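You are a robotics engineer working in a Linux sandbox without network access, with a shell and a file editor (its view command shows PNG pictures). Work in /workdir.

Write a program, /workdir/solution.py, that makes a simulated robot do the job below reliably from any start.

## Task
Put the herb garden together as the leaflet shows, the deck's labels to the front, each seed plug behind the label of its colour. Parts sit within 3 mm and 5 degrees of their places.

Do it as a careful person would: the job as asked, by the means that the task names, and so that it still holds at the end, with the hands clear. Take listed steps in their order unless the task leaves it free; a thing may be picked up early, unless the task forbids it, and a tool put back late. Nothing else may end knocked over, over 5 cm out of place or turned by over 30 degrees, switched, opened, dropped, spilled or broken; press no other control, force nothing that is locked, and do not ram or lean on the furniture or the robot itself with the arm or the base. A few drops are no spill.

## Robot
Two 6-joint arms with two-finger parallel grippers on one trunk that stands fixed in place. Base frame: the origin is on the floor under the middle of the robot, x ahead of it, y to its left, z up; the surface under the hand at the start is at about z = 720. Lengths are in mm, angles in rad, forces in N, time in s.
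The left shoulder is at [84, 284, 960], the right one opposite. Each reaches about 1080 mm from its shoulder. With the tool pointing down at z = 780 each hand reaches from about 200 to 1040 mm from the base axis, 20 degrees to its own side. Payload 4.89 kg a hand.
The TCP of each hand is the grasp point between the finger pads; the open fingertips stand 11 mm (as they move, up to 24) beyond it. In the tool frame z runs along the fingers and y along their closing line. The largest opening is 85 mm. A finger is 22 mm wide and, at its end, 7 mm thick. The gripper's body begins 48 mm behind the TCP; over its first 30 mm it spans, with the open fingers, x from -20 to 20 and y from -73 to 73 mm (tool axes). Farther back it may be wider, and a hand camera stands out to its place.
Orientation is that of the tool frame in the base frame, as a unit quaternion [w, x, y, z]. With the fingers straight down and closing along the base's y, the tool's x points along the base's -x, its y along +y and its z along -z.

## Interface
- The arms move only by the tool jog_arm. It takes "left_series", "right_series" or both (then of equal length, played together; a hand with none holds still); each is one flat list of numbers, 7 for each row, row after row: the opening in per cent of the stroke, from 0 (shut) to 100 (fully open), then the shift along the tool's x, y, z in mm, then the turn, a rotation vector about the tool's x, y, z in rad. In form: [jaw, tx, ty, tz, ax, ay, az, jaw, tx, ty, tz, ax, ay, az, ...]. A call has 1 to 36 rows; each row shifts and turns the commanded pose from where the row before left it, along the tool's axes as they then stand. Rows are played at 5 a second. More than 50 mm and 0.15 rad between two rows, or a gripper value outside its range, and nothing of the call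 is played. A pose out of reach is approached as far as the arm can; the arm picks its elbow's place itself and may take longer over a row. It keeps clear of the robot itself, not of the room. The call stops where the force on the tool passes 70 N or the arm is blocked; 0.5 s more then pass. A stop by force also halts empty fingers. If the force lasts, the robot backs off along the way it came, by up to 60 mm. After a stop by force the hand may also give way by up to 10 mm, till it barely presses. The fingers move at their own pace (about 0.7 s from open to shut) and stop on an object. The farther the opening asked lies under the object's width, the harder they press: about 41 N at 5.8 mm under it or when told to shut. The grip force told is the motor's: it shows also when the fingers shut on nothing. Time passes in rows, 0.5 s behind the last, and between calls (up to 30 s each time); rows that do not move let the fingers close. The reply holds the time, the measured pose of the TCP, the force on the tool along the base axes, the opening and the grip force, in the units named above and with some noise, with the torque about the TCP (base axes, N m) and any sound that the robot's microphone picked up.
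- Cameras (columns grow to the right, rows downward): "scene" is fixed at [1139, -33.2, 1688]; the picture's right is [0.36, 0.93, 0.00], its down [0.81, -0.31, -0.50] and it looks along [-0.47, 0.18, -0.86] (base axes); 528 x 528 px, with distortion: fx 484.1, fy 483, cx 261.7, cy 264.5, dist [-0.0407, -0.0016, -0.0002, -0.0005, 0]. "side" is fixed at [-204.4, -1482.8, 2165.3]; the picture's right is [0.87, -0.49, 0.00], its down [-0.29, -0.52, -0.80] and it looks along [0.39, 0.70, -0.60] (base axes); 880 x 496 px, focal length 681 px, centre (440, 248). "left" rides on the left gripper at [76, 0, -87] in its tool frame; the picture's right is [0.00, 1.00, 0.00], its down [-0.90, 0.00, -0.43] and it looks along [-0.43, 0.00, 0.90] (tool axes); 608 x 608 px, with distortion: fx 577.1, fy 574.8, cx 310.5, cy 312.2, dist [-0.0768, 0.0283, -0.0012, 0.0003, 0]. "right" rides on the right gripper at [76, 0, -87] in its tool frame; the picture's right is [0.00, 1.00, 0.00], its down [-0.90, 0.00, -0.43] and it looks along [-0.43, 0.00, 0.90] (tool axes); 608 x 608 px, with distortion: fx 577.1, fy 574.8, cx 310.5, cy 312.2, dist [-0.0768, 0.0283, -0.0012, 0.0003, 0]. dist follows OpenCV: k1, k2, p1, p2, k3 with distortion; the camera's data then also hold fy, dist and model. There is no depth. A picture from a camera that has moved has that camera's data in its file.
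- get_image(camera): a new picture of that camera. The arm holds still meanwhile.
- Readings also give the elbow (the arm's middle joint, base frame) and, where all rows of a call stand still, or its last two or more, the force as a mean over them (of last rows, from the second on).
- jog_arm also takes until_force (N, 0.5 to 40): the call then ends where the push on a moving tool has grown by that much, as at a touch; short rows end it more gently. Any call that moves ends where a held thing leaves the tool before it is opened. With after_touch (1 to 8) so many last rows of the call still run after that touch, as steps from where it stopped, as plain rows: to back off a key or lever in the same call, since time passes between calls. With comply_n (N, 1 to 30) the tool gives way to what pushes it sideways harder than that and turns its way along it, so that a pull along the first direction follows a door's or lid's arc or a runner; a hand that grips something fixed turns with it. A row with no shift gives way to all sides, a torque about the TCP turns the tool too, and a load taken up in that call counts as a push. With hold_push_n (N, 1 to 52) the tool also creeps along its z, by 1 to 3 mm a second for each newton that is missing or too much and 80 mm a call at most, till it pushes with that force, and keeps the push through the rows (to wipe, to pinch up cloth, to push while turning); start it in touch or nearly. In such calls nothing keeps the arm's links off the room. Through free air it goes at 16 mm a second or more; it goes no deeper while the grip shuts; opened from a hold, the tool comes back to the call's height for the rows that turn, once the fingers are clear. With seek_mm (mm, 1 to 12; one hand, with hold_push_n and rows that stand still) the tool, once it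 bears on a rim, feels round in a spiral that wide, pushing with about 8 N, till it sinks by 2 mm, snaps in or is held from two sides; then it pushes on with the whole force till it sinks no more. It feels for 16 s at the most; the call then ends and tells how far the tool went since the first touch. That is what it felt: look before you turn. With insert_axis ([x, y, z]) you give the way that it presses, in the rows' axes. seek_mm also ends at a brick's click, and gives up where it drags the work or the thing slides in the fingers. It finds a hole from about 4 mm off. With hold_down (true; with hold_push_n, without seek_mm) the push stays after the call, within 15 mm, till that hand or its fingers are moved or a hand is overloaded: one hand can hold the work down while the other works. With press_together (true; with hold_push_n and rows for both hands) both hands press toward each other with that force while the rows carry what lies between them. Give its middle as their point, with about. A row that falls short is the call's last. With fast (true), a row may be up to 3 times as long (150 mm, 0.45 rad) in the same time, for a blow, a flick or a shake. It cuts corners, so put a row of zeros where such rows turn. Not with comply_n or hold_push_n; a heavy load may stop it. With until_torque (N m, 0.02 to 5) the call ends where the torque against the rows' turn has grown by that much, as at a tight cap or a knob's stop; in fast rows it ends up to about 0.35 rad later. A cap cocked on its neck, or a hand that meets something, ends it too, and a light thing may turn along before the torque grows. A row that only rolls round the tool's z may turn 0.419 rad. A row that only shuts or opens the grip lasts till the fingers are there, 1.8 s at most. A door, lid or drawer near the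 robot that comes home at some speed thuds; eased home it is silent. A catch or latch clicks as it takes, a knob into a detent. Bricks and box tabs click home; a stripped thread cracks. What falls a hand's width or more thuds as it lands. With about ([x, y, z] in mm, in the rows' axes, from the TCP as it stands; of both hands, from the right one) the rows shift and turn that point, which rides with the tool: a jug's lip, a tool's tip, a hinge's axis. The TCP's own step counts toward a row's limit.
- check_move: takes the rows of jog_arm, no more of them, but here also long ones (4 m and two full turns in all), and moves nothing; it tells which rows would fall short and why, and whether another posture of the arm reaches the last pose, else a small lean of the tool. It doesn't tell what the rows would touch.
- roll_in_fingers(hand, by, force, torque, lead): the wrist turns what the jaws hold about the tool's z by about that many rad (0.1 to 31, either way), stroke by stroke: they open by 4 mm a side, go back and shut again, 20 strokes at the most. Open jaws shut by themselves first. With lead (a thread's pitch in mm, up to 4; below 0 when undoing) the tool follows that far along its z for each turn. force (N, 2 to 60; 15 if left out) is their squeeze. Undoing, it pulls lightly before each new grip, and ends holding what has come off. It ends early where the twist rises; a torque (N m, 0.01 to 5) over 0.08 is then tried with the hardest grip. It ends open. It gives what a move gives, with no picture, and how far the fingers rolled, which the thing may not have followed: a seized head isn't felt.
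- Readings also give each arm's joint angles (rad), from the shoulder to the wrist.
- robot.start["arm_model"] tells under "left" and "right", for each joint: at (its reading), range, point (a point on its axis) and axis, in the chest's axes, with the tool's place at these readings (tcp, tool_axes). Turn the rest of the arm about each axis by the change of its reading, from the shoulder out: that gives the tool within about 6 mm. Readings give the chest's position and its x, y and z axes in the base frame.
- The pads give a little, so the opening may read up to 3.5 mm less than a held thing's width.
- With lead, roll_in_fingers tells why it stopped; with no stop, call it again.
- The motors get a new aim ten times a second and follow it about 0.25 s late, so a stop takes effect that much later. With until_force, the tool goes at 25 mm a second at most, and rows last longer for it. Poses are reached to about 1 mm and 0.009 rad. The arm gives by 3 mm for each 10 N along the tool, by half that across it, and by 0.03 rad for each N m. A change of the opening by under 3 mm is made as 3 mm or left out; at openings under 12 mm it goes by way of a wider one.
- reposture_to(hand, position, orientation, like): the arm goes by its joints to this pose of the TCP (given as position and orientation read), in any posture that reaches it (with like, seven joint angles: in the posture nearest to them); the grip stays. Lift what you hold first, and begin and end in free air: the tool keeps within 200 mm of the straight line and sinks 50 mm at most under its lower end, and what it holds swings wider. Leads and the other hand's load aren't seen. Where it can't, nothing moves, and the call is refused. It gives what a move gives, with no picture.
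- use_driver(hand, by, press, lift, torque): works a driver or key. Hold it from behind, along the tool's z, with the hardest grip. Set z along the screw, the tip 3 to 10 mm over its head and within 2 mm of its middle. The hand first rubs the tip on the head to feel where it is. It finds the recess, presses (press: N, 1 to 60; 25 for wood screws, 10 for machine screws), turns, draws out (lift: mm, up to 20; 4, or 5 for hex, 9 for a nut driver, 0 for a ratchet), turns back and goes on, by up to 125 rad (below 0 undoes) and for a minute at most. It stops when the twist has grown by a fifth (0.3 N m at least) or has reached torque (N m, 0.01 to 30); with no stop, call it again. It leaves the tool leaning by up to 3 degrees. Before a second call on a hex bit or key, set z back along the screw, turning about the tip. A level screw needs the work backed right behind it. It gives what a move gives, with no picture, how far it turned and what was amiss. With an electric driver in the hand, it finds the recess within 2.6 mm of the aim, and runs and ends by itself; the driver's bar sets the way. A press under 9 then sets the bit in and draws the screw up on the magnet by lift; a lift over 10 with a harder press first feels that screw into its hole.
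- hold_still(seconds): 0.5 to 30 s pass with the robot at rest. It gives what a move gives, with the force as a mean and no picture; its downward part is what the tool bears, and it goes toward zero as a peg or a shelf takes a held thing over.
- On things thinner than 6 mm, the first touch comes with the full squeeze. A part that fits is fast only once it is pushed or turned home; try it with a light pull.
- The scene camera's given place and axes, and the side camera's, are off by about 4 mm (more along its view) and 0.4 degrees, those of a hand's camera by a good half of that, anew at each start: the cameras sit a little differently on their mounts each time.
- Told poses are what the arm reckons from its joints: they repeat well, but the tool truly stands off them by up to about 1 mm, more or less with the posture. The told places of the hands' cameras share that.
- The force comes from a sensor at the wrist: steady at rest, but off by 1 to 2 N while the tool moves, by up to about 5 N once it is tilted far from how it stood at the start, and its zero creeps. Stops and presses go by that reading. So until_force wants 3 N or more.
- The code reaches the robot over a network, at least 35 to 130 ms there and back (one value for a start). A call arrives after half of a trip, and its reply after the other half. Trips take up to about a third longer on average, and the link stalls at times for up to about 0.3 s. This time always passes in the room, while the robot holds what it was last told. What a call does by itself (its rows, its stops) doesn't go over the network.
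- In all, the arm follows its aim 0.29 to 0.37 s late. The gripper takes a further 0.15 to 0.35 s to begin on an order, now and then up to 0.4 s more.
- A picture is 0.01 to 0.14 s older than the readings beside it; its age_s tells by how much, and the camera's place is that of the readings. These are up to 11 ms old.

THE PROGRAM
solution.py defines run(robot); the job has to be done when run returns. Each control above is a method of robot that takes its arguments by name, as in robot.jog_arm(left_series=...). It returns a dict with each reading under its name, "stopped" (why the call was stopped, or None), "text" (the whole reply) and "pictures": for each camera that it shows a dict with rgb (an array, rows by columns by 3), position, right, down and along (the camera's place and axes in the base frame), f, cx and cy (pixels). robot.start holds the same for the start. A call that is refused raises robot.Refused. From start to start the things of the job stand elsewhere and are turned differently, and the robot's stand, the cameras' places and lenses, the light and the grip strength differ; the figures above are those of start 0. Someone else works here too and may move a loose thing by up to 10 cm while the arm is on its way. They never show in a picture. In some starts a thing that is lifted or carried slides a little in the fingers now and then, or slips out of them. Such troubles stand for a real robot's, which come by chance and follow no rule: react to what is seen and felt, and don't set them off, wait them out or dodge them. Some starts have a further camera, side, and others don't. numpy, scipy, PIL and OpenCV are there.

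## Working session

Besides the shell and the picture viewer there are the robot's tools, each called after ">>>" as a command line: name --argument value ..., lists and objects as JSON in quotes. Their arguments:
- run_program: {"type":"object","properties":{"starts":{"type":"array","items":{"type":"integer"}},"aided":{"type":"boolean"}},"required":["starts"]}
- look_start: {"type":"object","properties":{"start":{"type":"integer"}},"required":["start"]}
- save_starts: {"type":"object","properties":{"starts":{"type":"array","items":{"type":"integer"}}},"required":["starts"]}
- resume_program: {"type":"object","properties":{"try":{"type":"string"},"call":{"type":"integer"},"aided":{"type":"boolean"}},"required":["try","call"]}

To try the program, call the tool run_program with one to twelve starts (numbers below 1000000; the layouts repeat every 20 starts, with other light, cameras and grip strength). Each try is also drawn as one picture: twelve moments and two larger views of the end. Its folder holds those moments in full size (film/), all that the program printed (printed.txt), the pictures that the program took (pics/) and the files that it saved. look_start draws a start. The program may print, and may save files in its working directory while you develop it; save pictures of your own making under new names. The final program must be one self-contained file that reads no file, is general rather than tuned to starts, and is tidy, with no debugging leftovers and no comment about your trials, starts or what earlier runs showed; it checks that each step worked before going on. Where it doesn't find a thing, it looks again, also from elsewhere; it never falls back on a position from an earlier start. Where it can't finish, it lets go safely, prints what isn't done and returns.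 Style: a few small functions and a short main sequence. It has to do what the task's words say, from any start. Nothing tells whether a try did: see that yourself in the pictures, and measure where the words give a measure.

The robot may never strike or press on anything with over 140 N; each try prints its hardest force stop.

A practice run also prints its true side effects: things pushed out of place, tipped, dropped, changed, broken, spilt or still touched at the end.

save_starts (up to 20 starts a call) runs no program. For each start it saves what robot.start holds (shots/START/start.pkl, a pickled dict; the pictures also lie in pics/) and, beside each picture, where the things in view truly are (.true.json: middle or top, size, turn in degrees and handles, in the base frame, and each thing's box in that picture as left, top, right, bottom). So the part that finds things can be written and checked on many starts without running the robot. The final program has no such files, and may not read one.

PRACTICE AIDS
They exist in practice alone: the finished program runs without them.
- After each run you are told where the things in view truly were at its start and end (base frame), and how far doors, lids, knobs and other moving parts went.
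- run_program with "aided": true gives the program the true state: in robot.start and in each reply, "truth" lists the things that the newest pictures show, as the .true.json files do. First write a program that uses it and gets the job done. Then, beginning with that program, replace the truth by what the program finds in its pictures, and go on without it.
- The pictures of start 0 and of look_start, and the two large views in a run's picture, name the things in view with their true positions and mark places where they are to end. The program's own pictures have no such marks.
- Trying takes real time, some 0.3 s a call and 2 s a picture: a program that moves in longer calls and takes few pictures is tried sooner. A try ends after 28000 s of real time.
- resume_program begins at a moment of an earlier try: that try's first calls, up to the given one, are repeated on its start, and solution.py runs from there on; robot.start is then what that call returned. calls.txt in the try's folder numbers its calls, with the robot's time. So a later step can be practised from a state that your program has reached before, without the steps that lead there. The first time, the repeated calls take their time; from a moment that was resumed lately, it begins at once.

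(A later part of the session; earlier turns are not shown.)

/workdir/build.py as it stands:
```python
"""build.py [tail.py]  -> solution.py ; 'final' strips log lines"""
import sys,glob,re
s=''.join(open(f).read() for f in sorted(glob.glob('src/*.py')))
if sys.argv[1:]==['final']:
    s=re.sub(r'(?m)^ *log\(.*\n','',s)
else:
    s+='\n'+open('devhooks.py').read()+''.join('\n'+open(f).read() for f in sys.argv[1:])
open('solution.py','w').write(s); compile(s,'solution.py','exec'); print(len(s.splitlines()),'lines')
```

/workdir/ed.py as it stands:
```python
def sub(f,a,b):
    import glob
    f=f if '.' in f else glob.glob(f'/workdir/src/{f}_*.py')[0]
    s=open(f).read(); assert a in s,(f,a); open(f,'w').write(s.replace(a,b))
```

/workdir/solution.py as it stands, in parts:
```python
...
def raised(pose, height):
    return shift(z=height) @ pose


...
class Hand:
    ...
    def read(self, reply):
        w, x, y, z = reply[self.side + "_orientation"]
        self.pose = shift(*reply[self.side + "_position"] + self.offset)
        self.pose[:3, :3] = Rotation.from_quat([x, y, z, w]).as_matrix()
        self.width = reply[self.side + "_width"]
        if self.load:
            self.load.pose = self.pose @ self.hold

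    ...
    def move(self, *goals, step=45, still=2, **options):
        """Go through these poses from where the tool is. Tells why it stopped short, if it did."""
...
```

```bash
cd /workdir && python3 - <<'E'
from ed import sub
sub('f','hand.move(raised(touch, -8), step=3, until_force=4)','hand.move(raised(touch, -10), step=3, until_force=4)')
sub('f','return -4 < proud < 3','return -6 < proud < 3')
E
python3 build.py final && cp solution.py final_2.py && sed -n 1,420p solution.py
```

```text
1191 lines
"""Put the herb garden together: deck, pots, plugs, domes, posts, lamp.

The hand cameras find each part by fitting its outline to the edges in their pictures. One part after the other is
picked, measured again in the fingers, lowered into its seat until it bears, and then checked by touch or by sight.
After any trouble the hands let go and the table is looked over again.

Lengths are in mm, angles in degrees, and a pose is a 4 x 4 matrix in the base frame.
"""
from collections import namedtuple
from contextlib import suppress
from copy import copy
from itertools import cycle, product

import cv2
import numpy as np
from scipy import fft
from scipy.spatial.transform import Rotation

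TABLE = 720.0


# ---------------------------------------------------------------- geometry

def shift(x=0.0, y=0.0, z=0.0):
    pose = np.eye(4)
    pose[:3, 3] = x, y, z
    return pose


def turn(x=0.0, y=0.0, z=0.0):
    """The pose that turns by this rotation vector."""
    pose = np.eye(4)
    pose[:3, :3] = cv2.Rodrigues(np.radians([x, y, z]))[0]
    return pose


def nudge(step):
    """The pose of three shifts and three turns."""
    return shift(*step[:3]) @ turn(*step[3:])


def raised(pose, height):
    return shift(z=height) @ pose


def apply(pose, points):
    return np.asarray(points) @ pose[:3, :3].T + pose[:3, 3]


def place_of(pose):
    return pose[:3, 3].copy()


def yaw_of(pose):
    return np.degrees(np.arctan2(pose[1, 0], pose[0, 0]))


def upright(pose):
    return pose[2, 2] > 0.9


def lying(pose):
    return abs(pose[2, 2]) < 0.5


def wrap(angle, period=360):
    return (angle + period / 2) % period - period / 2


def box(xs, ys, zs):
    return np.array(list(product(xs, ys, zs)), float)


def rings(*profile, x=0.0, y=0.0):
    """Points on circles, each given as (radius, height), round an upright axis."""
    angles = np.linspace(0, 2 * np.pi, 48, endpoint=False)
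    return np.array([(x + r * np.cos(a), y + r * np.sin(a), z) for r, z in profile for a in angles])


inverse, norm = np.linalg.inv, np.linalg.norm


# ---------------------------------------------------------------- the parts

# Colours are (log red/green, log green/blue): WOOD is the table's, HUES count from it.
WOOD = (0.13, 0.15)
HUES = {"green": (-0.66, 0.27), "purple": (0.19, -0.82), "yellow": (0.03, 0.87),
        "orange": (0.45, 0.45), "blue": (-0.5, -0.72)}
# Other looks, as weights of those two numbers and of the brightness.
LOOKS = {"dark": (0, 0, -1.7), "grey": (-3, -3, 0), "warm": (3, 3, 0), "clear": (-16, 0, 0), "shiny": (-2, -2, 2.5)}

# A shape is a list of convex pieces, each with its look and the pieces that it lies behind.
Piece = namedtuple("Piece", "look points behind", defaults=[()])

ROW = dict(zip(HUES, (-112, -56, 0, 56, 112)))
SOCKETS = (-162, 162)
TOPPLED, UPSIDE_DOWN = turn(y=90), turn(y=180)


class Kind:
    """A sort of part. Its origin is the middle of its underside.

    It looks the same again after a turn by period (0 if it is round), and from near by it is known by its marks.
    The fingertips take it at the point grip, where it is so wide, and it sinks into its seat by depth.
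    If it falls, it may come to rest turned as one of the poses in falls, and then it has the shape fallen.
    """

    def __init__(self, name, shape, period=0, marks=None, grip=(0, 0, 0), width=0, depth=0, falls=(), fallen=None):
        self.name, self.period, self.grip, self.width, self.depth = name, period, grip, width, depth
        self.shape, self.marks, self.fallen = shape, marks or shape, fallen or shape
        self.points = np.vstack([piece.points for piece in shape])
        self.size = norm(self.points[:, :2], axis=1).max()
        self.height = self.points[:, 2].max()
        self.long = bool(max(self.size, self.height) > 100)
        self.rests = [self.on_table(tilt) for tilt in (turn(), *falls)]

    def middle(self, pose):
        return apply(pose, (0, 0, self.height / 2))

    def on_table(self, pose):
        """The pose, turned like this one, in which it touches the table with its middle over x = y = 0."""
        return shift(*-self.middle(pose)[:2], TABLE - apply(pose, self.points)[:, 2].min()) @ pose

    def play(self, pose):
        """How it can shift and turn while it rests in this way."""
        return 30, 30, 0, 0, 0, 20 * bool(self.period or lying(pose))


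HOLES = [Piece("dark", rings((8.2, 70), x=x)) for x in SOCKETS]
GAUGE = [Piece("dark", box((104, 113.5), (-50,), (18, 52)))]
LABELS = [Piece(hue, box((x - 22.7, x + 22.7), (-41.8, -26.4), (5.5,))) for hue, x in ROW.items()]
TANK = Kind("tank", [*HOLES, Piece("grey", np.vstack([rings((7, 0), (10, 4), (10, 68.5), (9, 70), x=x, y=y)
                                                      for x in (-170, 170) for y in (-40, 40)]))], period=180)
DECK = Kind("deck", [*LABELS, Piece("grey", box((-144, 144), (-45.5, 45.5), (0, 5)), [6]),
                     Piece("grey", box((-139, 139), (37, 43), (5, 26)), [5]),
                     *(Piece("warm", rings((16, 5), x=x, y=-2), [6]) for x in ROW.values())],
            period=360, marks=LABELS, grip=(0, 40, 12), width=6, depth=7)
LAMP = Kind("lamp", [Piece("grey", rings((7.15, 20.4))), Piece("warm", box((-180, 180), (-25, 25), (17, 18.5))),
                     Piece(None, box((-180, 180), (-25, 25), (0, 17)))],
            period=180, grip=(0, 0, 3), width=50, depth=12.5, falls=(UPSIDE_DOWN, turn(x=90)),
            fallen=[Piece("grey", box((-180, 180), (-25, 25), (0, 13)), [2]),
                    Piece("warm", box((-180, 180), (-25, 25), (13, 20)), [0]),
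                    Piece(None, box((-170, 170), (-16, 16), (13, 20)))])
STAND = Kind("stand", [Piece("warm", box((-60, 60), (-25, 25), (0, 32)))], period=180)
POT = Kind("pot", [Piece("dark", rings((17.5, 39.6), (17.5, 48.2), (17, 49.2)), [1, 2]),
                   Piece("dark", rings((20.2, 35.5), (20.2, 39.6)), [0, 2]),
                   Piece("dark", rings((12.3, 0), (16.5, 30), (16.5, 35.5)), [0, 1])],
           grip=(0, 0, 41), width=35, depth=34, falls=(turn(y=77.5), UPSIDE_DOWN))
CAPS = [Piece(hue, rings((12.4, 35.4), (12.4, 43.6))) for hue in HUES]
SOIL = Piece("dark", rings((10.3, 0), (12.4, 20), (12.4, 35)), [0])
PLUGS = {cap.look: Kind(cap.look + " plug", [cap, SOIL], marks=[cap],
                        grip=(0, 0, 34), width=25, depth=32, falls=(TOPPLED, UPSIDE_DOWN)) for cap in CAPS}
SHELL = [Piece("clear", rings((20, 0), (20.3, 26), (18.7, 31), (16.4, 33)))]
DOME = Kind("dome", [Piece("clear", rings((19, 0), (19.9, 25), (18.9, 30), (17.3, 33)))], marks=SHELL,
            grip=(0, 0, 14), width=42, depth=12, falls=(TOPPLED, UPSIDE_DOWN), fallen=SHELL)
POST = Kind("post", [Piece("shiny", rings((8, 168.7), (6.8, 170))),
                     Piece("shiny", rings((6.8, 0), (8, 1.3), (8, 168.7)), [0])],
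            grip=(0, 0, 140), width=16, depth=31.5,
            falls=[TOPPLED], fallen=[Piece("grey", rings((7.5, 0), (7.5, 170)))])
END_FOR_END = shift(z=POST.height) @ UPSIDE_DOWN

# The leaflet: each part with its seat on the tank, whose front faces along its -y.
LEAFLET = [(DECK, shift(z=63)),
           *((POT, shift(x, -2, 33)) for x in ROW.values()),
           *((PLUGS[hue], shift(x, -2, 51)) for hue, x in ROW.items()),
           *((DOME, shift(x, -2, 71.5)) for x in ROW.values()),
           *((POST, shift(x, 0, 38.5)) for x in SOCKETS),
           (LAMP, shift(z=196))]
FITTED_LABELS = [Piece(look, points + (0, 0, 63)) for look, points, _ in LABELS]
POST_TOPS = [Piece("shiny", POST.shape[0].points + (x, 0, 38.5)) for x in SOCKETS]


def tip(width):
    """How far the fingertips stand beyond the TCP at this opening."""
    return np.sqrt(57.15 ** 2 - (width / 2 - 6) ** 2) - 32.7


def finger_boxes(width, margin=0.0):
    """Pad, finger and knuckle of both sides, in the tool frame."""
    half, end = width / 2, tip(width)
    return [box((-x - margin, x + margin), (side * (half + inner - margin), side * (half + outer + margin)),
                (end - low + margin, end - high))
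            for side in (-1, 1)
            for x, inner, outer, low, high in ((11, 0, 7, 0, 38), (11, 5, 14.5, 6, 45), (15, 5, 34, 42, 60))]


# The middle of the wrist, the lens, and palm, body, camera and wrist, in the tool frame.
WRIST, CAMERA = (0, 0, -242), (75.7, 0, -87)
HAND_BOXES = [box((-20, 20), (-68, 68), (-80, -40)), box((-55, 40), (-40, 40), (-190, -78)),
              box((40, 100), (-22, 22), (-135, -85)), box((-60, 60), (-60, 60), (-300, -150))]
# The wrist's first joint and the end of the forearm, in the frame of that joint.
ARM_BOXES = [box((-42, 42), (-180, 50), (-42, 42)), box((-150, 0), (-42, 42), (-42, 42))]


# ---------------------------------------------------------------- pictures

def hull_of(pixels):
    """Indices of the corners of the convex hull, clockwise as the picture is seen."""
    return cv2.convexHull(np.float32(pixels), returnPoints=False).ravel()


def sample(image, pixels):
    pixels = np.float32(pixels)
    return cv2.remap(image, np.atleast_2d(pixels[..., 0]), np.atleast_2d(pixels[..., 1]),
                     cv2.INTER_LINEAR).reshape(pixels.shape[:-1])


class View:
    """A picture of a hand camera, with the pose of that camera, which may put things off by slop pixels."""

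    def __init__(self, picture):
        self.lens = [picture[key] for key in ("f", "cx", "cy")] + [picture.get("fy", picture["f"])]
        self.distortion = picture.get("dist", np.zeros(5))
        axes = np.array([picture[key] for key in ("right", "down", "along")]).T
        self.told = shift(*picture["position"])
        self.told[:3, :3] = Rotation.from_matrix(axes).as_matrix()
        self.pose, self.slop = self.told, 2
        self.rgb = cv2.GaussianBlur(np.float32(picture["rgb"]), (0, 0), 0.8)
        self.clear = np.ones(self.rgb.shape[:2], np.float32)
        self.channels = {}

    def flat(self, points):
        """Where points lie in the plane one unit before the lens."""
        local = apply(inverse(self.pose), points)
        return local[..., :2] / np.maximum(local[..., 2:], 5)

    def project(self, points):
        x, y = np.moveaxis(self.flat(points), -1, 0)
        fx, cx, cy, fy = self.lens
        k1, k2, p1, p2, k3 = self.distortion
        r = np.minimum(x * x + y * y, 1)
        gain = 1 + r * (k1 + r * (k2 + r * k3)) + np.clip(2 * p1 * y + 2 * p2 * x, -0.1, 0.1)
        return np.stack([(x * gain + p2 * r) * fx + cx - 0.5, (y * gain + p1 * r) * fy + cy - 0.5], -1)

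    def channel(self, name):
        """How far each pixel has this look: about 1 higher on the thing than on the table."""
        if name not in self.channels:
            red, green, blue = np.moveaxis(np.log(self.rgb + 8), -1, 0)
            a, b = red - green - WOOD[0], green - blue - WOOD[1]
            if name in HUES:
                hue = (a + 1j * b) / complex(*HUES[name])
                image = np.clip(hue.real, 0, 1.2) * np.clip(2.5 - 6 * abs(np.angle(hue)), 0, 1)
            else:
                ka, kb, klight = LOOKS[name]
                image = ka * a + kb * b + klight * np.log(self.rgb.mean(-1) / self.rgb.mean() + 0.4)
            self.channels[name] = np.float32(image)
        return self.channels[name]

    def outline(self, points, gap=3):
        """Points along the outline of a convex piece, and the outward normals in the picture."""
        corners = points[hull_of(self.flat(points) * 1000)]
        corners = np.vstack([corners, corners[:1]])
        way = np.r_[0, np.cumsum(norm(np.diff(corners, axis=0), axis=1))]
        pixel = norm(corners - place_of(self.pose), axis=1).min() / self.lens[0]
        count = int(np.clip(way[-1] / pixel / gap, 16, 240))
        at = (np.arange(count) + 0.5) * way[-1] / count
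        here, behind, ahead = (np.stack([np.interp(at + d, way, c) for c in corners.T], 1) for d in (0, -0.2, 0.2))
        normals = (self.project(ahead) - self.project(behind)) @ [[0, -1], [1, 0]]
        return here, normals / (norm(normals, axis=1, keepdims=True) + 1e-9)

    def silhouette(self, pieces, grow=0):
        """The pixels that these convex pieces cover."""
        mask = np.zeros(self.clear.shape, np.uint8)
        for points in pieces:
            polygon = np.int32(np.clip(self.project(self.outline(points, 8)[0]), -9000, 9000).round())
            cv2.fillPoly(mask, [polygon], 1)
        disc = cv2.getStructuringElement(cv2.MORPH_ELLIPSE, (2 * abs(grow) + 1,) * 2)
        return np.float32(cv2.dilate(mask, disc) if grow > 0 else cv2.erode(mask, disc))

    def hide(self, pieces, grow=5):
        self.clear = self.clear * (1 - self.silhouette(pieces, grow))


Edges = namedtuple("Edges", "points pixels normals strength piece")


def find_edges(view, shape, pose, reach):
    """Follow the outlines of a shape and take the best edge within reach of each point."""
    placed = [apply(pose, piece.points) for piece in shape]
    offsets = np.arange(-reach - 3, reach + 4)
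    found = []
    for index, piece in enumerate(shape):
        if piece.look is None:
            continue
        points, normals = view.outline(placed[index])
        pixels = view.project(points)
        lines = pixels[:, None] + offsets[:, None] * normals[:, None]
        clear = sample(view.clear, lines) > 0.99
        keep = clear[:, reach:reach + 7].all(1)
        for other in piece.behind if keep.any() else ():
            probes = lines[:, [reach + 5] if shape[other].look == piece.look else [reach, reach + 5]]
            keep &= sample(view.silhouette([placed[other]]), probes).max(1) < 0.5
        along = normals[:, None] @ [[0, 1], [-1, 0]]
        profile = sum(sample(view.channel(piece.look), lines + d * along) for d in (-1, 0, 1)) / 3
        step = (profile[:, :-4] + profile[:, 1:-3] - profile[:, 3:-1] - profile[:, 4:]) / 1.5
        step = abs(step) if piece.look == "shiny" else step
        before, here, after = step[:, :-2], step[:, 1:-1], step[:, 2:]
        peaks = (here >= before) & (here > after) & clear[:, :-6] & clear[:, 6:]
        merit = peaks * np.clip(here, 0, 0.6) * (1 - 0.5 * abs(offsets[3:-3]) / reach)
        best = np.arange(len(points)), merit.argmax(1)
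        bend = np.maximum(2 * here[best] - before[best] - after[best], 1e-6)
        offset = offsets[3:-3][best[1]] + np.clip((after[best] - before[best]) / bend / 2, -0.5, 0.5)
        columns = (apply(inverse(pose), points), pixels + offset[:, None] * normals, normals,
                   np.clip((here * peaks)[best] / 0.15 - 1, 0, 1), np.full(len(points), index))
        found.append([column[keep] for column in columns])
    return Edges(*map(np.concatenate, zip(*found)))


def misfit(view, edges, pose):
    """By how many pixels the outline of a shape at this pose misses each edge."""
    return ((view.project(apply(pose, edges.points)) - edges.pixels) * edges.normals).sum(1)


def solve(errors, weights, spread, scale, start):
    """Robust least squares over the unknowns whose spread is not zero."""
    spread, unknown = np.array(spread, float), np.array(start, float)
    free = np.flatnonzero(spread)
    for _ in range(4):
        error = errors(unknown)
        slope = np.array([errors(unknown + 0.01 * unit) - error for unit in np.eye(len(spread))[free]]) / 0.01
        weighted = slope * weights / (1 + (error / scale) ** 2) ** 2 / 4
        prior = spread[free] ** -2.0
        unknown[free] -= np.linalg.solve(weighted @ slope.T + np.diag(prior), weighted @ error + prior * unknown[free])
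    return unknown


Fit = namedtuple("Fit", "pose score count")


def fit(views, shape, pose, spread, reach, frame=None):
    """Move a shape until its outlines lie on the pictures' edges.

    spread tells how far it may shift along and turn about the axes of frame.
    The score is the share of the visible outline that an edge bears out.
    """
    frame = shift(*place_of(pose)) if frame is None else frame
    local = inverse(frame) @ pose
    step, slop = np.zeros(6), views[0].slop

    def errors(step):
        moved = frame @ nudge(step) @ local
        return np.concatenate([misfit(view, edge, moved) for view, edge in zip(views, edges)])

    for span in (reach, reach, max(reach // 2, slop + 1), slop + 1):
        edges = [find_edges(view, shape, frame @ nudge(step) @ local, span) for view in views]
        strength = np.concatenate([edge.strength for edge in edges] + [[]])
        if strength.sum() < 8:
            return Fit(pose, 0.0, len(strength))
        step = solve(errors, strength, spread, 0.6 * span, step)
    piece = np.concatenate([edge.piece for edge in edges])
    score = np.average(strength * (abs(errors(step)) < slop), weights=1 / (np.bincount(piece)[piece] + 20))
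    return Fit(frame @ nudge(step) @ local, score, len(strength))


def slopes(views, look, grid):
    """The edges of a look on a level grid, as complex numbers of size 1 at most, and where it is seen."""
    total, weight = np.zeros(grid.shape[:2], complex), np.zeros(grid.shape[:2])
    for view in views:
        pixels = view.project(grid)
        seen = cv2.erode(np.uint8(sample(view.clear, pixels) > 0.99), np.ones((5, 5)))
        image = cv2.blur(sample(cv2.blur(view.channel(look), (3, 3)), pixels), (3, 3))
        slope = (cv2.Sobel(image, -1, 0, 1) + 1j * cv2.Sobel(image, -1, 1, 0)) / 2
        total += seen * slope / np.maximum(abs(slope), 0.45)
        weight += seen
    return np.complex64(total / np.maximum(weight, 1)), np.float32(weight > 0)


def level_grid(area, cell, height):
    x, y = np.meshgrid(*(np.arange(a, b, np.copysign(cell, b - a)) for a, b in area), indexing="ij")
    return np.stack([x, y, np.full(x.shape, height)], -1)


def footprint(points, gap):
    """Points round a convex piece as seen from above, as complex numbers."""
    corners = points[hull_of(points[:, :2]), :2] @ [1, 1j]
    corners = np.r_[corners, corners[0]]
    way = np.r_[0, np.cumsum(abs(np.diff(corners)))]
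    return np.interp(np.linspace(0, way[-1], int(way[-1] / gap) + 4, endpoint=False), way, corners)


def guesses(views, kind, rest, area, count):
    """Likely poses of things that rest in an area, found by sliding their outline from above over the pictures."""
    shape = kind.marks if upright(rest) else kind.fallen[:1] if kind.long else kind.fallen
    pieces = [(piece.look, apply(rest, piece.points)) for piece in shape if piece.look]
    radius = max(norm(points[:, :2], axis=1).max() for _, points in pieces)
    cell = max(2.5, radius / 40)
    grid = level_grid(area, cell, 0)
    size = [fft.next_fast_len(length + 42) for length in grid.shape[:2]]
    layers = []
    for look, points in pieces:
        maps = slopes(views, look, grid + (0, 0, (points[:, 2].max() + points[:, 2].mean()) / 2))
        layers.append((footprint(points, cell / 2), *(fft.fft2(layer, size) for layer in maps)))
    best, best_yaw = -1.0, 0.0
    for yaw in np.arange(0, 360 if lying(rest) else kind.period or 1, min(800 / radius, 30)):
        sums, length = 0, 0
        for ring, slope, seen in layers:
            ring = ring * np.exp(1j * np.radians(yaw)) / cell
            inward, cells = np.zeros(size, np.complex64), tuple(np.int32(np.round([ring.real, ring.imag])))
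            np.add.at(inward, cells, 1j * (np.roll(ring, -1) - np.roll(ring, 1)))
            along = fft.fft2(abs(inward)).conj()
            sums = sums + np.array([slope * fft.fft2(inward).conj(), slope * along, seen * along])
            length += abs(inward).sum()
        match, one_sided, shown = fft.ifft2(sums)[:, :grid.shape[0], :grid.shape[1]]
        merit = (match.real - 0.7 * abs(one_sided)) / (shown.real + 0.6 * length)
        best, best_yaw = np.maximum(best, merit), np.where(merit > best, yaw, best_yaw)
    peaks = np.argwhere((best == cv2.dilate(best, np.ones((11, 11)))) & (best > 0.15))
    return [shift(*grid[i, j]) @ turn(z=best_yaw[i, j] + spin) @ rest
            for i, j in sorted(peaks, key=lambda peak: -best[tuple(peak)])[:count]
            for spin in range(0, 360, 90 if lying(rest) else 360)]


def detect(views, kind, area, count=1, hints=(), least=0.55):
    """The poses of up to so many things of a kind in an area. Where too few stand, fallen ones are sought."""
    def settle(pose):
        shape = kind.shape if upright(pose) else kind.fallen
        return fit(views, shape, pose, kind.play(pose), 24 if kind.period or lying(pose) else 12)

    fits = [settle(pose) for pose in hints]
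    for rest in kind.rests:
        fits += [settle(guess) for guess in guesses(views, kind, rest, area, 2 * count + 5)]
```

```bash
cd /workdir && sleep 2; sed -n 420,760p solution.py
```

```text
        fits += [settle(guess) for guess in guesses(views, kind, rest, area, 2 * count + 5)]
        best = []
        for found in sorted(fits, key=lambda found: -found.score - 0.1 * upright(found.pose)):
            middle = kind.middle(found.pose)
            apart = all(norm(middle - kind.middle(other.pose)) > 24 for other in best)
            inside = all(low < at < high for at, (low, high) in zip(middle, area))
            if found.score > least and found.count > 15 + 1.1 * kind.size and apart and inside:
                best.append(found)
        if sum(found.score > 0.87 for found in best) >= count:
            break
    return [found.pose for found in best[:count]]


def border(views, look, area, height, axis):
    """Where the wood of the table first gives way to a look, going through an area along an axis."""
    slope, seen = slopes(views, look, level_grid(area, 3, height))
    share = (slope.real, slope.imag)[axis].sum(1 - axis) / (seen.sum(1 - axis) + 20)
    steps = np.r_[(share[:-1] > 0.25) & (share[:-1] > share[1:]), True]
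    return np.linspace(*area[axis], len(steps))[steps.argmax()]


# ---------------------------------------------------------------- the hands

def pointing(yaw=0.0, pitch=0.0, roll=0.0):
    """The tool pointing down with its camera toward the robot, then swung left, ahead and about the upright."""
    return turn(z=yaw) @ turn(y=-pitch) @ turn(x=roll) @ turn(y=180)


def camera_over(point, distance, yaw=0.0, pitch=0.0):
    """The tool pose that has this point in the middle of the picture."""
    return shift(*point) @ pointing(yaw, pitch) @ shift(*distance * np.array([0.43, 0, -0.9]) - CAMERA)


def gap(pose, boxes, points):
    """The least distance from boxes, given in the frame of a pose, to points."""
    local = apply(inverse(pose), points[norm(points[:, :2] - pose[:2, 3], axis=1) < 320])
    return min(norm(np.maximum(np.maximum(corners.min(0) - local, local - corners.max(0)), 0), axis=1).min(initial=99)
               for corners in boxes)


class Trouble(Exception):
    """A step did not go as it should."""


class Hand:
    """One arm with its gripper and camera.

    offset makes the tool's readings agree with the camera's, and mount trues up the camera.
    load is the thing in the fingers, hold its pose in the tool frame and source its pose before it was picked.
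    """

    def __init__(self, robot, side):
        self.robot, self.side = robot, side
        self.sign = 1 if side == "left" else -1
        self.shoulder = np.array([60, 420 * self.sign, 960])
        self.rest = shift(300, 450 * self.sign, 1150) @ pointing()
        self.mount, self.offset = np.eye(4), np.zeros(3)
        self.load, self.hold, self.source = None, None, None
        self.read(robot.start)
        self.offset = robot.start["pictures"][side]["position"] - apply(self.pose, CAMERA)
        self.pose, self.jaw = shift(*self.offset) @ self.pose, self.width

    def read(self, reply):
        w, x, y, z = reply[self.side + "_orientation"]
        self.pose = shift(*reply[self.side + "_position"] + self.offset)
        self.pose[:3, :3] = Rotation.from_quat([x, y, z, w]).as_matrix()
        self.width = reply[self.side + "_width"]
        if self.load:
            self.load.pose = self.pose @ self.hold

    def bearing(self, pose):
        """The direction of the upright plane in which the arm lies at a tool pose."""
        x, y, _ = apply(pose, WRIST) - self.shoulder
        return np.degrees(np.arctan2(y, x) + self.sign * np.arcsin(134 / max(np.hypot(x, y), 134)))

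    def joint(self, pose):
        """The frame of the wrist's first joint at a tool pose: x along the arm's plane, y outward."""
        frame = turn(z=self.bearing(pose)) * (1, self.sign, 1, 1)
        outward = frame[:3, 1]
        ahead = np.cross(pose[:3, 2], self.sign * outward)
        return shift(*apply(pose, WRIST) - 100 * ahead / norm(ahead) + 134 * outward) @ frame

    def angles(self, pose):
        """Yaw, pitch and roll of a tool pose, the yaw counted so that the wrist never winds up."""
        yaw, pitch, roll = Rotation.from_matrix((pose @ turn(y=180))[:3, :3]).as_euler("ZYX", degrees=True)
        return np.array([self.bearing(pose) + wrap(yaw - self.bearing(pose)), -pitch, roll])

    def slack(self, pose, wall):
        """By how many mm the arm stays within its reach, off the wall on the left, the trunk and the resting arm."""
        joint, wrist = self.joint(pose), apply(pose, WRIST)
        span = norm(place_of(joint) - self.shoulder)
        winding = abs(self.angles(pose)[0] - self.bearing(pose))
        apart = min(norm(wrist[:2] - self.rest[:2, 3] * (1, -1)) - 260, wrist[0] - 225)
        return min(805 - span, span - 190, wall + 45 - apply(joint, (0, 48, 0))[1], 2 * (170 - winding), apart)

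    def room(self, pose, boxes, points):
        """How far these boxes on the tool, the hand and the wrist stay from points."""
        return min(gap(pose, boxes + HAND_BOXES, points), gap(self.joint(pose), ARM_BOXES, points))

    def way(self, route, step):
        """The poses that lead on from the first of a route, close enough together for one row each."""
        stops = [np.r_[place_of(pose), self.angles(pose)] for pose in route]
        for a, b in zip(stops, stops[1:]):
            count = int(max(norm(b[:3] - a[:3]) / step, abs(b[3:] - a[3:]).sum() / 8)) + 1
            yield from (shift(*at[:3]) @ pointing(*at[3:]) for at in np.linspace(a, b, count + 1)[1:])

    def route(self, start, goal, wall):
        """The straight way or, if the arm has no room to turn the hand on it, one that turns it over the middle."""
        least = min(0, self.slack(start, wall), self.slack(goal, wall)) - 10
        if all(self.slack(pose, wall) > least for pose in self.way([start, goal], 40)):
            return [start, goal]
        return [start, *(shift(*(480, 150 * self.sign) - pose[:2, 3]) @ pose for pose in (start, goal)), goal]

    def move(self, *goals, step=45, still=2, **options):
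        """Go through these poses from where the tool is. Tells why it stopped short, if it did."""
        poses = [self.pose, *self.way([self.pose, *goals], step)]
        poses += poses[-1:] * still
        steps = [inverse(a) @ b for a, b in zip(poses, poses[1:])]
        rows = np.array([[min(self.jaw / 0.85, 100), *place_of(s), *cv2.Rodrigues(s[:3, :3])[0].ravel()]
                         for s in steps]).round(5)
        for first in range(0, len(rows), 36):
            reply = self.robot.jog_arm(**{self.side + "_series": rows[first:first + 36].ravel().tolist()}, **options)
            self.read(reply)
            if reply["stopped"]:
                return reply["stopped"]
        return None

    def go(self, *goals, **options):
        """The same where nothing should be in the way."""
        stopped = self.move(*goals, **options)
        if stopped or norm(place_of(self.pose - goals[-1])) > 8:
            raise Trouble(f"the {self.side} hand did not get to its goal ({stopped or 'it fell short'})")

    def sink(self, goal, heights):
        """Come down toward a pose in stages, each of which corrects the one before."""
        for height in heights:
            self.go(raised(goal, height), until_force=8)

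    def holds(self):
        if self.load and upright(self.source):
            return abs(self.width - self.load.kind.width) < 3
        return bool(self.load) and self.width > self.jaw + 4

    def release(self):
        """Open the fingers a little and draw the hand up."""
        self.load = None
        self.set_jaw(min(self.width + 9, 85))
        self.move(raised(self.pose, 80), step=30)

    def set_jaw(self, width):
        self.jaw = width
        self.move(still=3)

    def look(self):
        view = View(self.robot.get_image(camera=self.side)["pictures"][self.side])
        view.pose = view.told @ self.mount
        view.hide([apply(self.pose, points) for points in finger_boxes(self.width, 1.5)], 4)
        return view


# ---------------------------------------------------------------- the table and what is on it

class Thing:
    """A part and where it is. Once it is fitted, home is its pose on the tank."""

    def __init__(self, kind, pose, home=None):
        self.kind, self.pose, self.home = kind, pose, home

    def pieces(self):
        return [apply(self.pose, piece.points) for piece in self.kind.shape]

    def surface(self):
        """Points on the walls of upright prisms round its pieces."""
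        return np.vstack([np.c_[ring.real, ring.imag, np.full(len(ring), z)]
                          for points in self.pieces() for ring in [footprint(points, 5)]
                          for z in np.arange(points[:, 2].max(), points[:, 2].min() - 1, -12)])


class Bench:
    """Both hands and all that is known of the table."""

    def __init__(self, robot):
        self.hands = self.left, self.right = Hand(robot, "left"), Hand(robot, "right")
        self.tank = Thing(TANK, np.eye(4), home=np.eye(4))
        self.things = [self.tank]
        self.ready = False
        self.asides = cycle([(0, 0, 0), (30, -40, 0), (-40, -20, -20), (50, 10, -40), (0, -70, 20)])
        self.near, self.back, self.edge, self.wall = 200, 1100, -750, 900

    def loose(self, kind):
        return [thing for thing in self.things if thing.kind is kind and thing.home is None]

    def fitted(self):
        """The tank and what is on it."""
        return [thing for thing in self.things if thing.home is not None]

    def forget(self, thing):
        self.things.remove(thing)
        raise Trouble(f"the {thing.kind.name} is no longer where it was")

    def set_tank(self, pose):
        for thing in self.fitted():
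            thing.pose = pose @ thing.home

    def obstacles(self, *but):
        leaflets = box([self.back + 30], np.arange(-700, 800, 10), np.arange(TABLE + 50, TABLE + 290, 20))
        sill = box(np.arange(200, 1100, 10), (self.wall + 5, self.wall + 30), [TABLE + 35])
        return np.vstack([leaflets, sill] + [thing.surface() for thing in self.things if thing not in but])

    def travel(self, hand, goal, exact=True):
        """Go to a pose, over whatever stands on the way, with the other arm drawn back."""
        for other in self.hands:
            if other is not hand and goal is not hand.rest and norm(place_of(other.pose - other.rest)) > 30:
                self.travel(other, other.rest)
        boxes = finger_boxes(hand.width) + finger_boxes(max(hand.jaw, hand.width))
        boxes += [apply(hand.hold, hand.load.kind.points)] if hand.load else []
        points = self.obstacles(hand.load)
        while not exact and hand.room(goal, boxes, points) < 20:
            goal = raised(goal, 10)
        for level in np.arange(min(hand.pose[2, 3], goal[2, 3]), TABLE + 520, 20):
            route = hand.route(*(raised(pose, max(level - pose[2, 3], 0)) for pose in (hand.pose, goal)), self.wall)
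            if all(hand.room(pose, boxes, points) > 25 for pose in hand.way(route, 20)):
                break
        hand.go(*route, goal)

    def look_from(self, hand, pose):
        """Take a picture from a pose, or from as far above it as there is room."""
        self.travel(hand, pose, exact=False)
        return hand.look()

    def overview(self):
        """Pictures of the whole table, by hand, from other places each time. Once it is known, also behind the tank."""
        views, aside = {}, shift(*next(self.asides))
        for hand, outer, roll, inner in ((self.right, -330, 0, -20), (self.left, 340, 14, 150)):
            hand.jaw = 85
            stations = ((450, outer, -25, roll), (560, outer, -5, roll), (560, inner, -5, 0), (450, inner, -25, 0))
            cameras = [aside @ shift(x, y, 1275) @ pointing(0, pitch, lean) for x, y, pitch, lean in stations]
            poses = [camera @ inverse(shift(*CAMERA)) for camera in cameras]
            if self.ready:
                behind = place_of(self.tank.pose) + (80, 90 * hand.sign, 0)
                poses += [pose for pitch in (-25, -15, -5) for pose in [camera_over(behind, 380, 0, pitch)]
                          if hand.slack(pose, self.wall) > 10][:1]
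            views[hand] = [self.look_from(hand, pose) for pose in poses]
        return views

    def note(self, views, kind, poses):
        """Note things of a kind at these poses, and blank them out of the pictures."""
        found = [Thing(kind, pose) for pose in poses]
        for view, thing in product(views, found):
            view.hide(thing.pieces(), 3)
        self.things += found
        return found

    def find_tank(self, views):
        poses = detect(views, TANK, ((200, 1100), (-700, 900)), hints=[self.tank.pose] * self.ready)
        if poses:
            self.set_tank(poses[0] @ turn(z=180 * (poses[0][:3, 0] @ self.tank.pose[:3, 0] < 0)))
        elif len(self.fitted()) == 1:
            raise Trouble("the tank is not to be seen")

    def find_borders(self, views):
        """Find where the table is bounded by the window sill and by its edges."""
        self.wall = border(views, "grey", ((330, self.tank.pose[0, 3] + 50), (450, 900)), TABLE + 37, 1)
        self.edge = border(views, "warm", ((350, 650), (-300, -750)), TABLE, 1)
        self.near = border(views, "warm", ((320, 200), (340, 480)), TABLE, 0)

    def take_stock(self, views, kinds, slop):
        """Find the tank and one loose thing for each of these kinds and, the first time, the table's borders."""
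        def find(kind, count):
            area = (self.near, self.back + 20), (self.edge, self.wall)
            hints = [thing.pose for thing in known if thing.kind is kind and thing.home is None]
            return self.note(views, kind, detect(views, kind, area, count, hints) if count > 0 else [])

        views, known = [copy(view) for view in views], self.things
        for view in views:
            view.slop = slop
        self.find_tank(views)
        self.things = self.fitted()
        for view, thing in product(views, self.things):
            view.hide(thing.pieces(), 3)
        if not self.ready:
            x, y, _ = place_of(self.tank.pose)
            self.back = border(views, "grey", ((x + 100, 1100), (y - 300, y + 300)), TABLE, 0)
        for kind in (DECK, LAMP):
            find(kind, kinds.count(kind))
        if not self.ready:
            self.find_borders(views)
        for stand in find(STAND, 1):
            fits = [fit(views, POST.shape, stand.pose @ shift(x, 0, 4.5), (3, 3, 0, 0, 0, 0), 6) for x in (-30, 30)]
            self.note(views, POST, [found.pose for found in fits if found.score > 0.4])
        for kind in (POT, *PLUGS.values(), POST, DOME):
            find(kind, kinds.count(kind) - len(self.loose(kind)))

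    def calibrate(self, hand, views):
        """Find how the camera truly sits on a hand, from the tank's post holes seen from many sides."""
        rounds = [[camera_over(apply(self.tank.pose, (x, 0, 70)), distance, yaw)
                   for yaw, distance in ((-60, 280), (-60, 160), (0, 160), (60, 160), (60, 280))] for x in SOCKETS]
        points, fingers = self.obstacles(), finger_boxes(85)
        stations = max(rounds, key=lambda poses: sum(min(hand.slack(pose, self.wall), 40) * 3
                                                     + min(hand.room(pose, fingers, points), 40) for pose in poses))
        views = views + [self.look_from(hand, pose) for pose in stations if hand.slack(pose, self.wall) > 0]
        edges = [find_edges(view, HOLES, fit([view], HOLES, self.tank.pose, (10, 10, 3, 0, 0, 2), 24).pose, 3)
                 for view in views]
        strength = np.concatenate([edge.strength for edge in edges])

        def errors(unknown):
            for view in views:
                view.pose = view.told @ nudge(unknown[:6])
            return np.concatenate([misfit(view, edge, self.tank.pose @ nudge(unknown[6:]))
                                   for view, edge in zip(views, edges)])

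        unknown = np.zeros(12)
        for scale in (20, 3, 1):
            unknown = solve(errors, strength, (3, 3, 3, 0.5, 0.5, 0.5, 9, 9, 0, 0, 0, 5), scale, unknown)
        if np.mean(strength * (abs(errors(unknown)) < 2)) < 0.6:
            raise Trouble("the tank is not where it was seen")
        hand.mount = nudge(unknown[:6])
        self.tank.pose = self.tank.pose @ nudge(unknown[6:])

    def find_front(self):
        """The tank's front is the side with the gauge."""
        pose = self.tank.pose @ turn(z=180 * (yaw_of(self.tank.pose) > 0))
        gauge = apply(pose, GAUGE[0].points.mean(0))
        views = [self.look_from(self.right, camera_over(gauge, 280, 0, pitch)) for pitch in (0, 20)]
        score = max(fit([view], GAUGE, pose, (2, 2, 0, 0, 0, 0), 6).score for view in views)
        self.set_tank(pose @ turn(z=180 * (score < 0.4)))

    def survey(self, kinds):
        """Look the table over for these kinds. The first time, also true up the cameras and find the tank's front."""
        views = self.overview()
        if not self.ready:
            self.take_stock(views[self.left] + views[self.right], [DECK, LAMP], slop=8)
            for hand in self.hands:
                self.calibrate(hand, views[hand])
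            self.find_front()
        self.take_stock(views[self.left] + views[self.right], kinds, slop=3)
        self.ready = True


# ---------------------------------------------------------------- planning a grasp
```

```bash
cd /workdir && cat > tidy.py <<'E'
import ast,re,sys
src=open('solution.py').read(); tree=ast.parse(src)
print('long:',[i+1 for i,l in enumerate(src.splitlines()) if len(l)>120])
print('words:',re.findall(r'(?i)\b(?:truth|log\(|snap|debug|open\(|pickle|start \d|trial)\w*',src))
names=[n.id for n in ast.walk(tree) if isinstance(n,ast.Name) and isinstance(n.ctx,ast.Load)]+[n.attr for n in ast.walk(tree) if isinstance(n,ast.Attribute) and isinstance(n.ctx,ast.Load)]
for n in ast.walk(tree):
    if isinstance(n,(ast.FunctionDef,ast.ClassDef)) and n.name not in names and not n.name.startswith('__'): print('unused def',n.name)
    if isinstance(n,ast.FunctionDef):
        st={x.id for x in ast.walk(n) if isinstance(x,ast.Name) and isinstance(x.ctx,ast.Store)}|{a.arg for a in n.args.args}
        ld={x.id for x in ast.walk(n) if isinstance(x,ast.Name) and isinstance(x.ctx,ast.Load)}
        u=st-ld-{'_','self'}
        if u: print('unused in',n.name,u)
    if isinstance(n,ast.Attribute) and isinstance(n.ctx,ast.Store) and n.attr not in names: print('unused attr',n.attr)
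for n in tree.body:
    if isinstance(n,ast.Assign):
        for x in ast.walk(n):
            if isinstance(x,ast.Name) and isinstance(x.ctx,ast.Store) and x.id not in names and x.id!='_': print('unused global',x.id)
    if isinstance(n,(ast.Import,ast.ImportFrom)):
        for a in n.names:
            if (a.asname or a.name) not in names: print('unused import',a.name)
E
python3 tidy.py
```

```text
long: []
words: ['log(self', 'log(self']
unused def run
```

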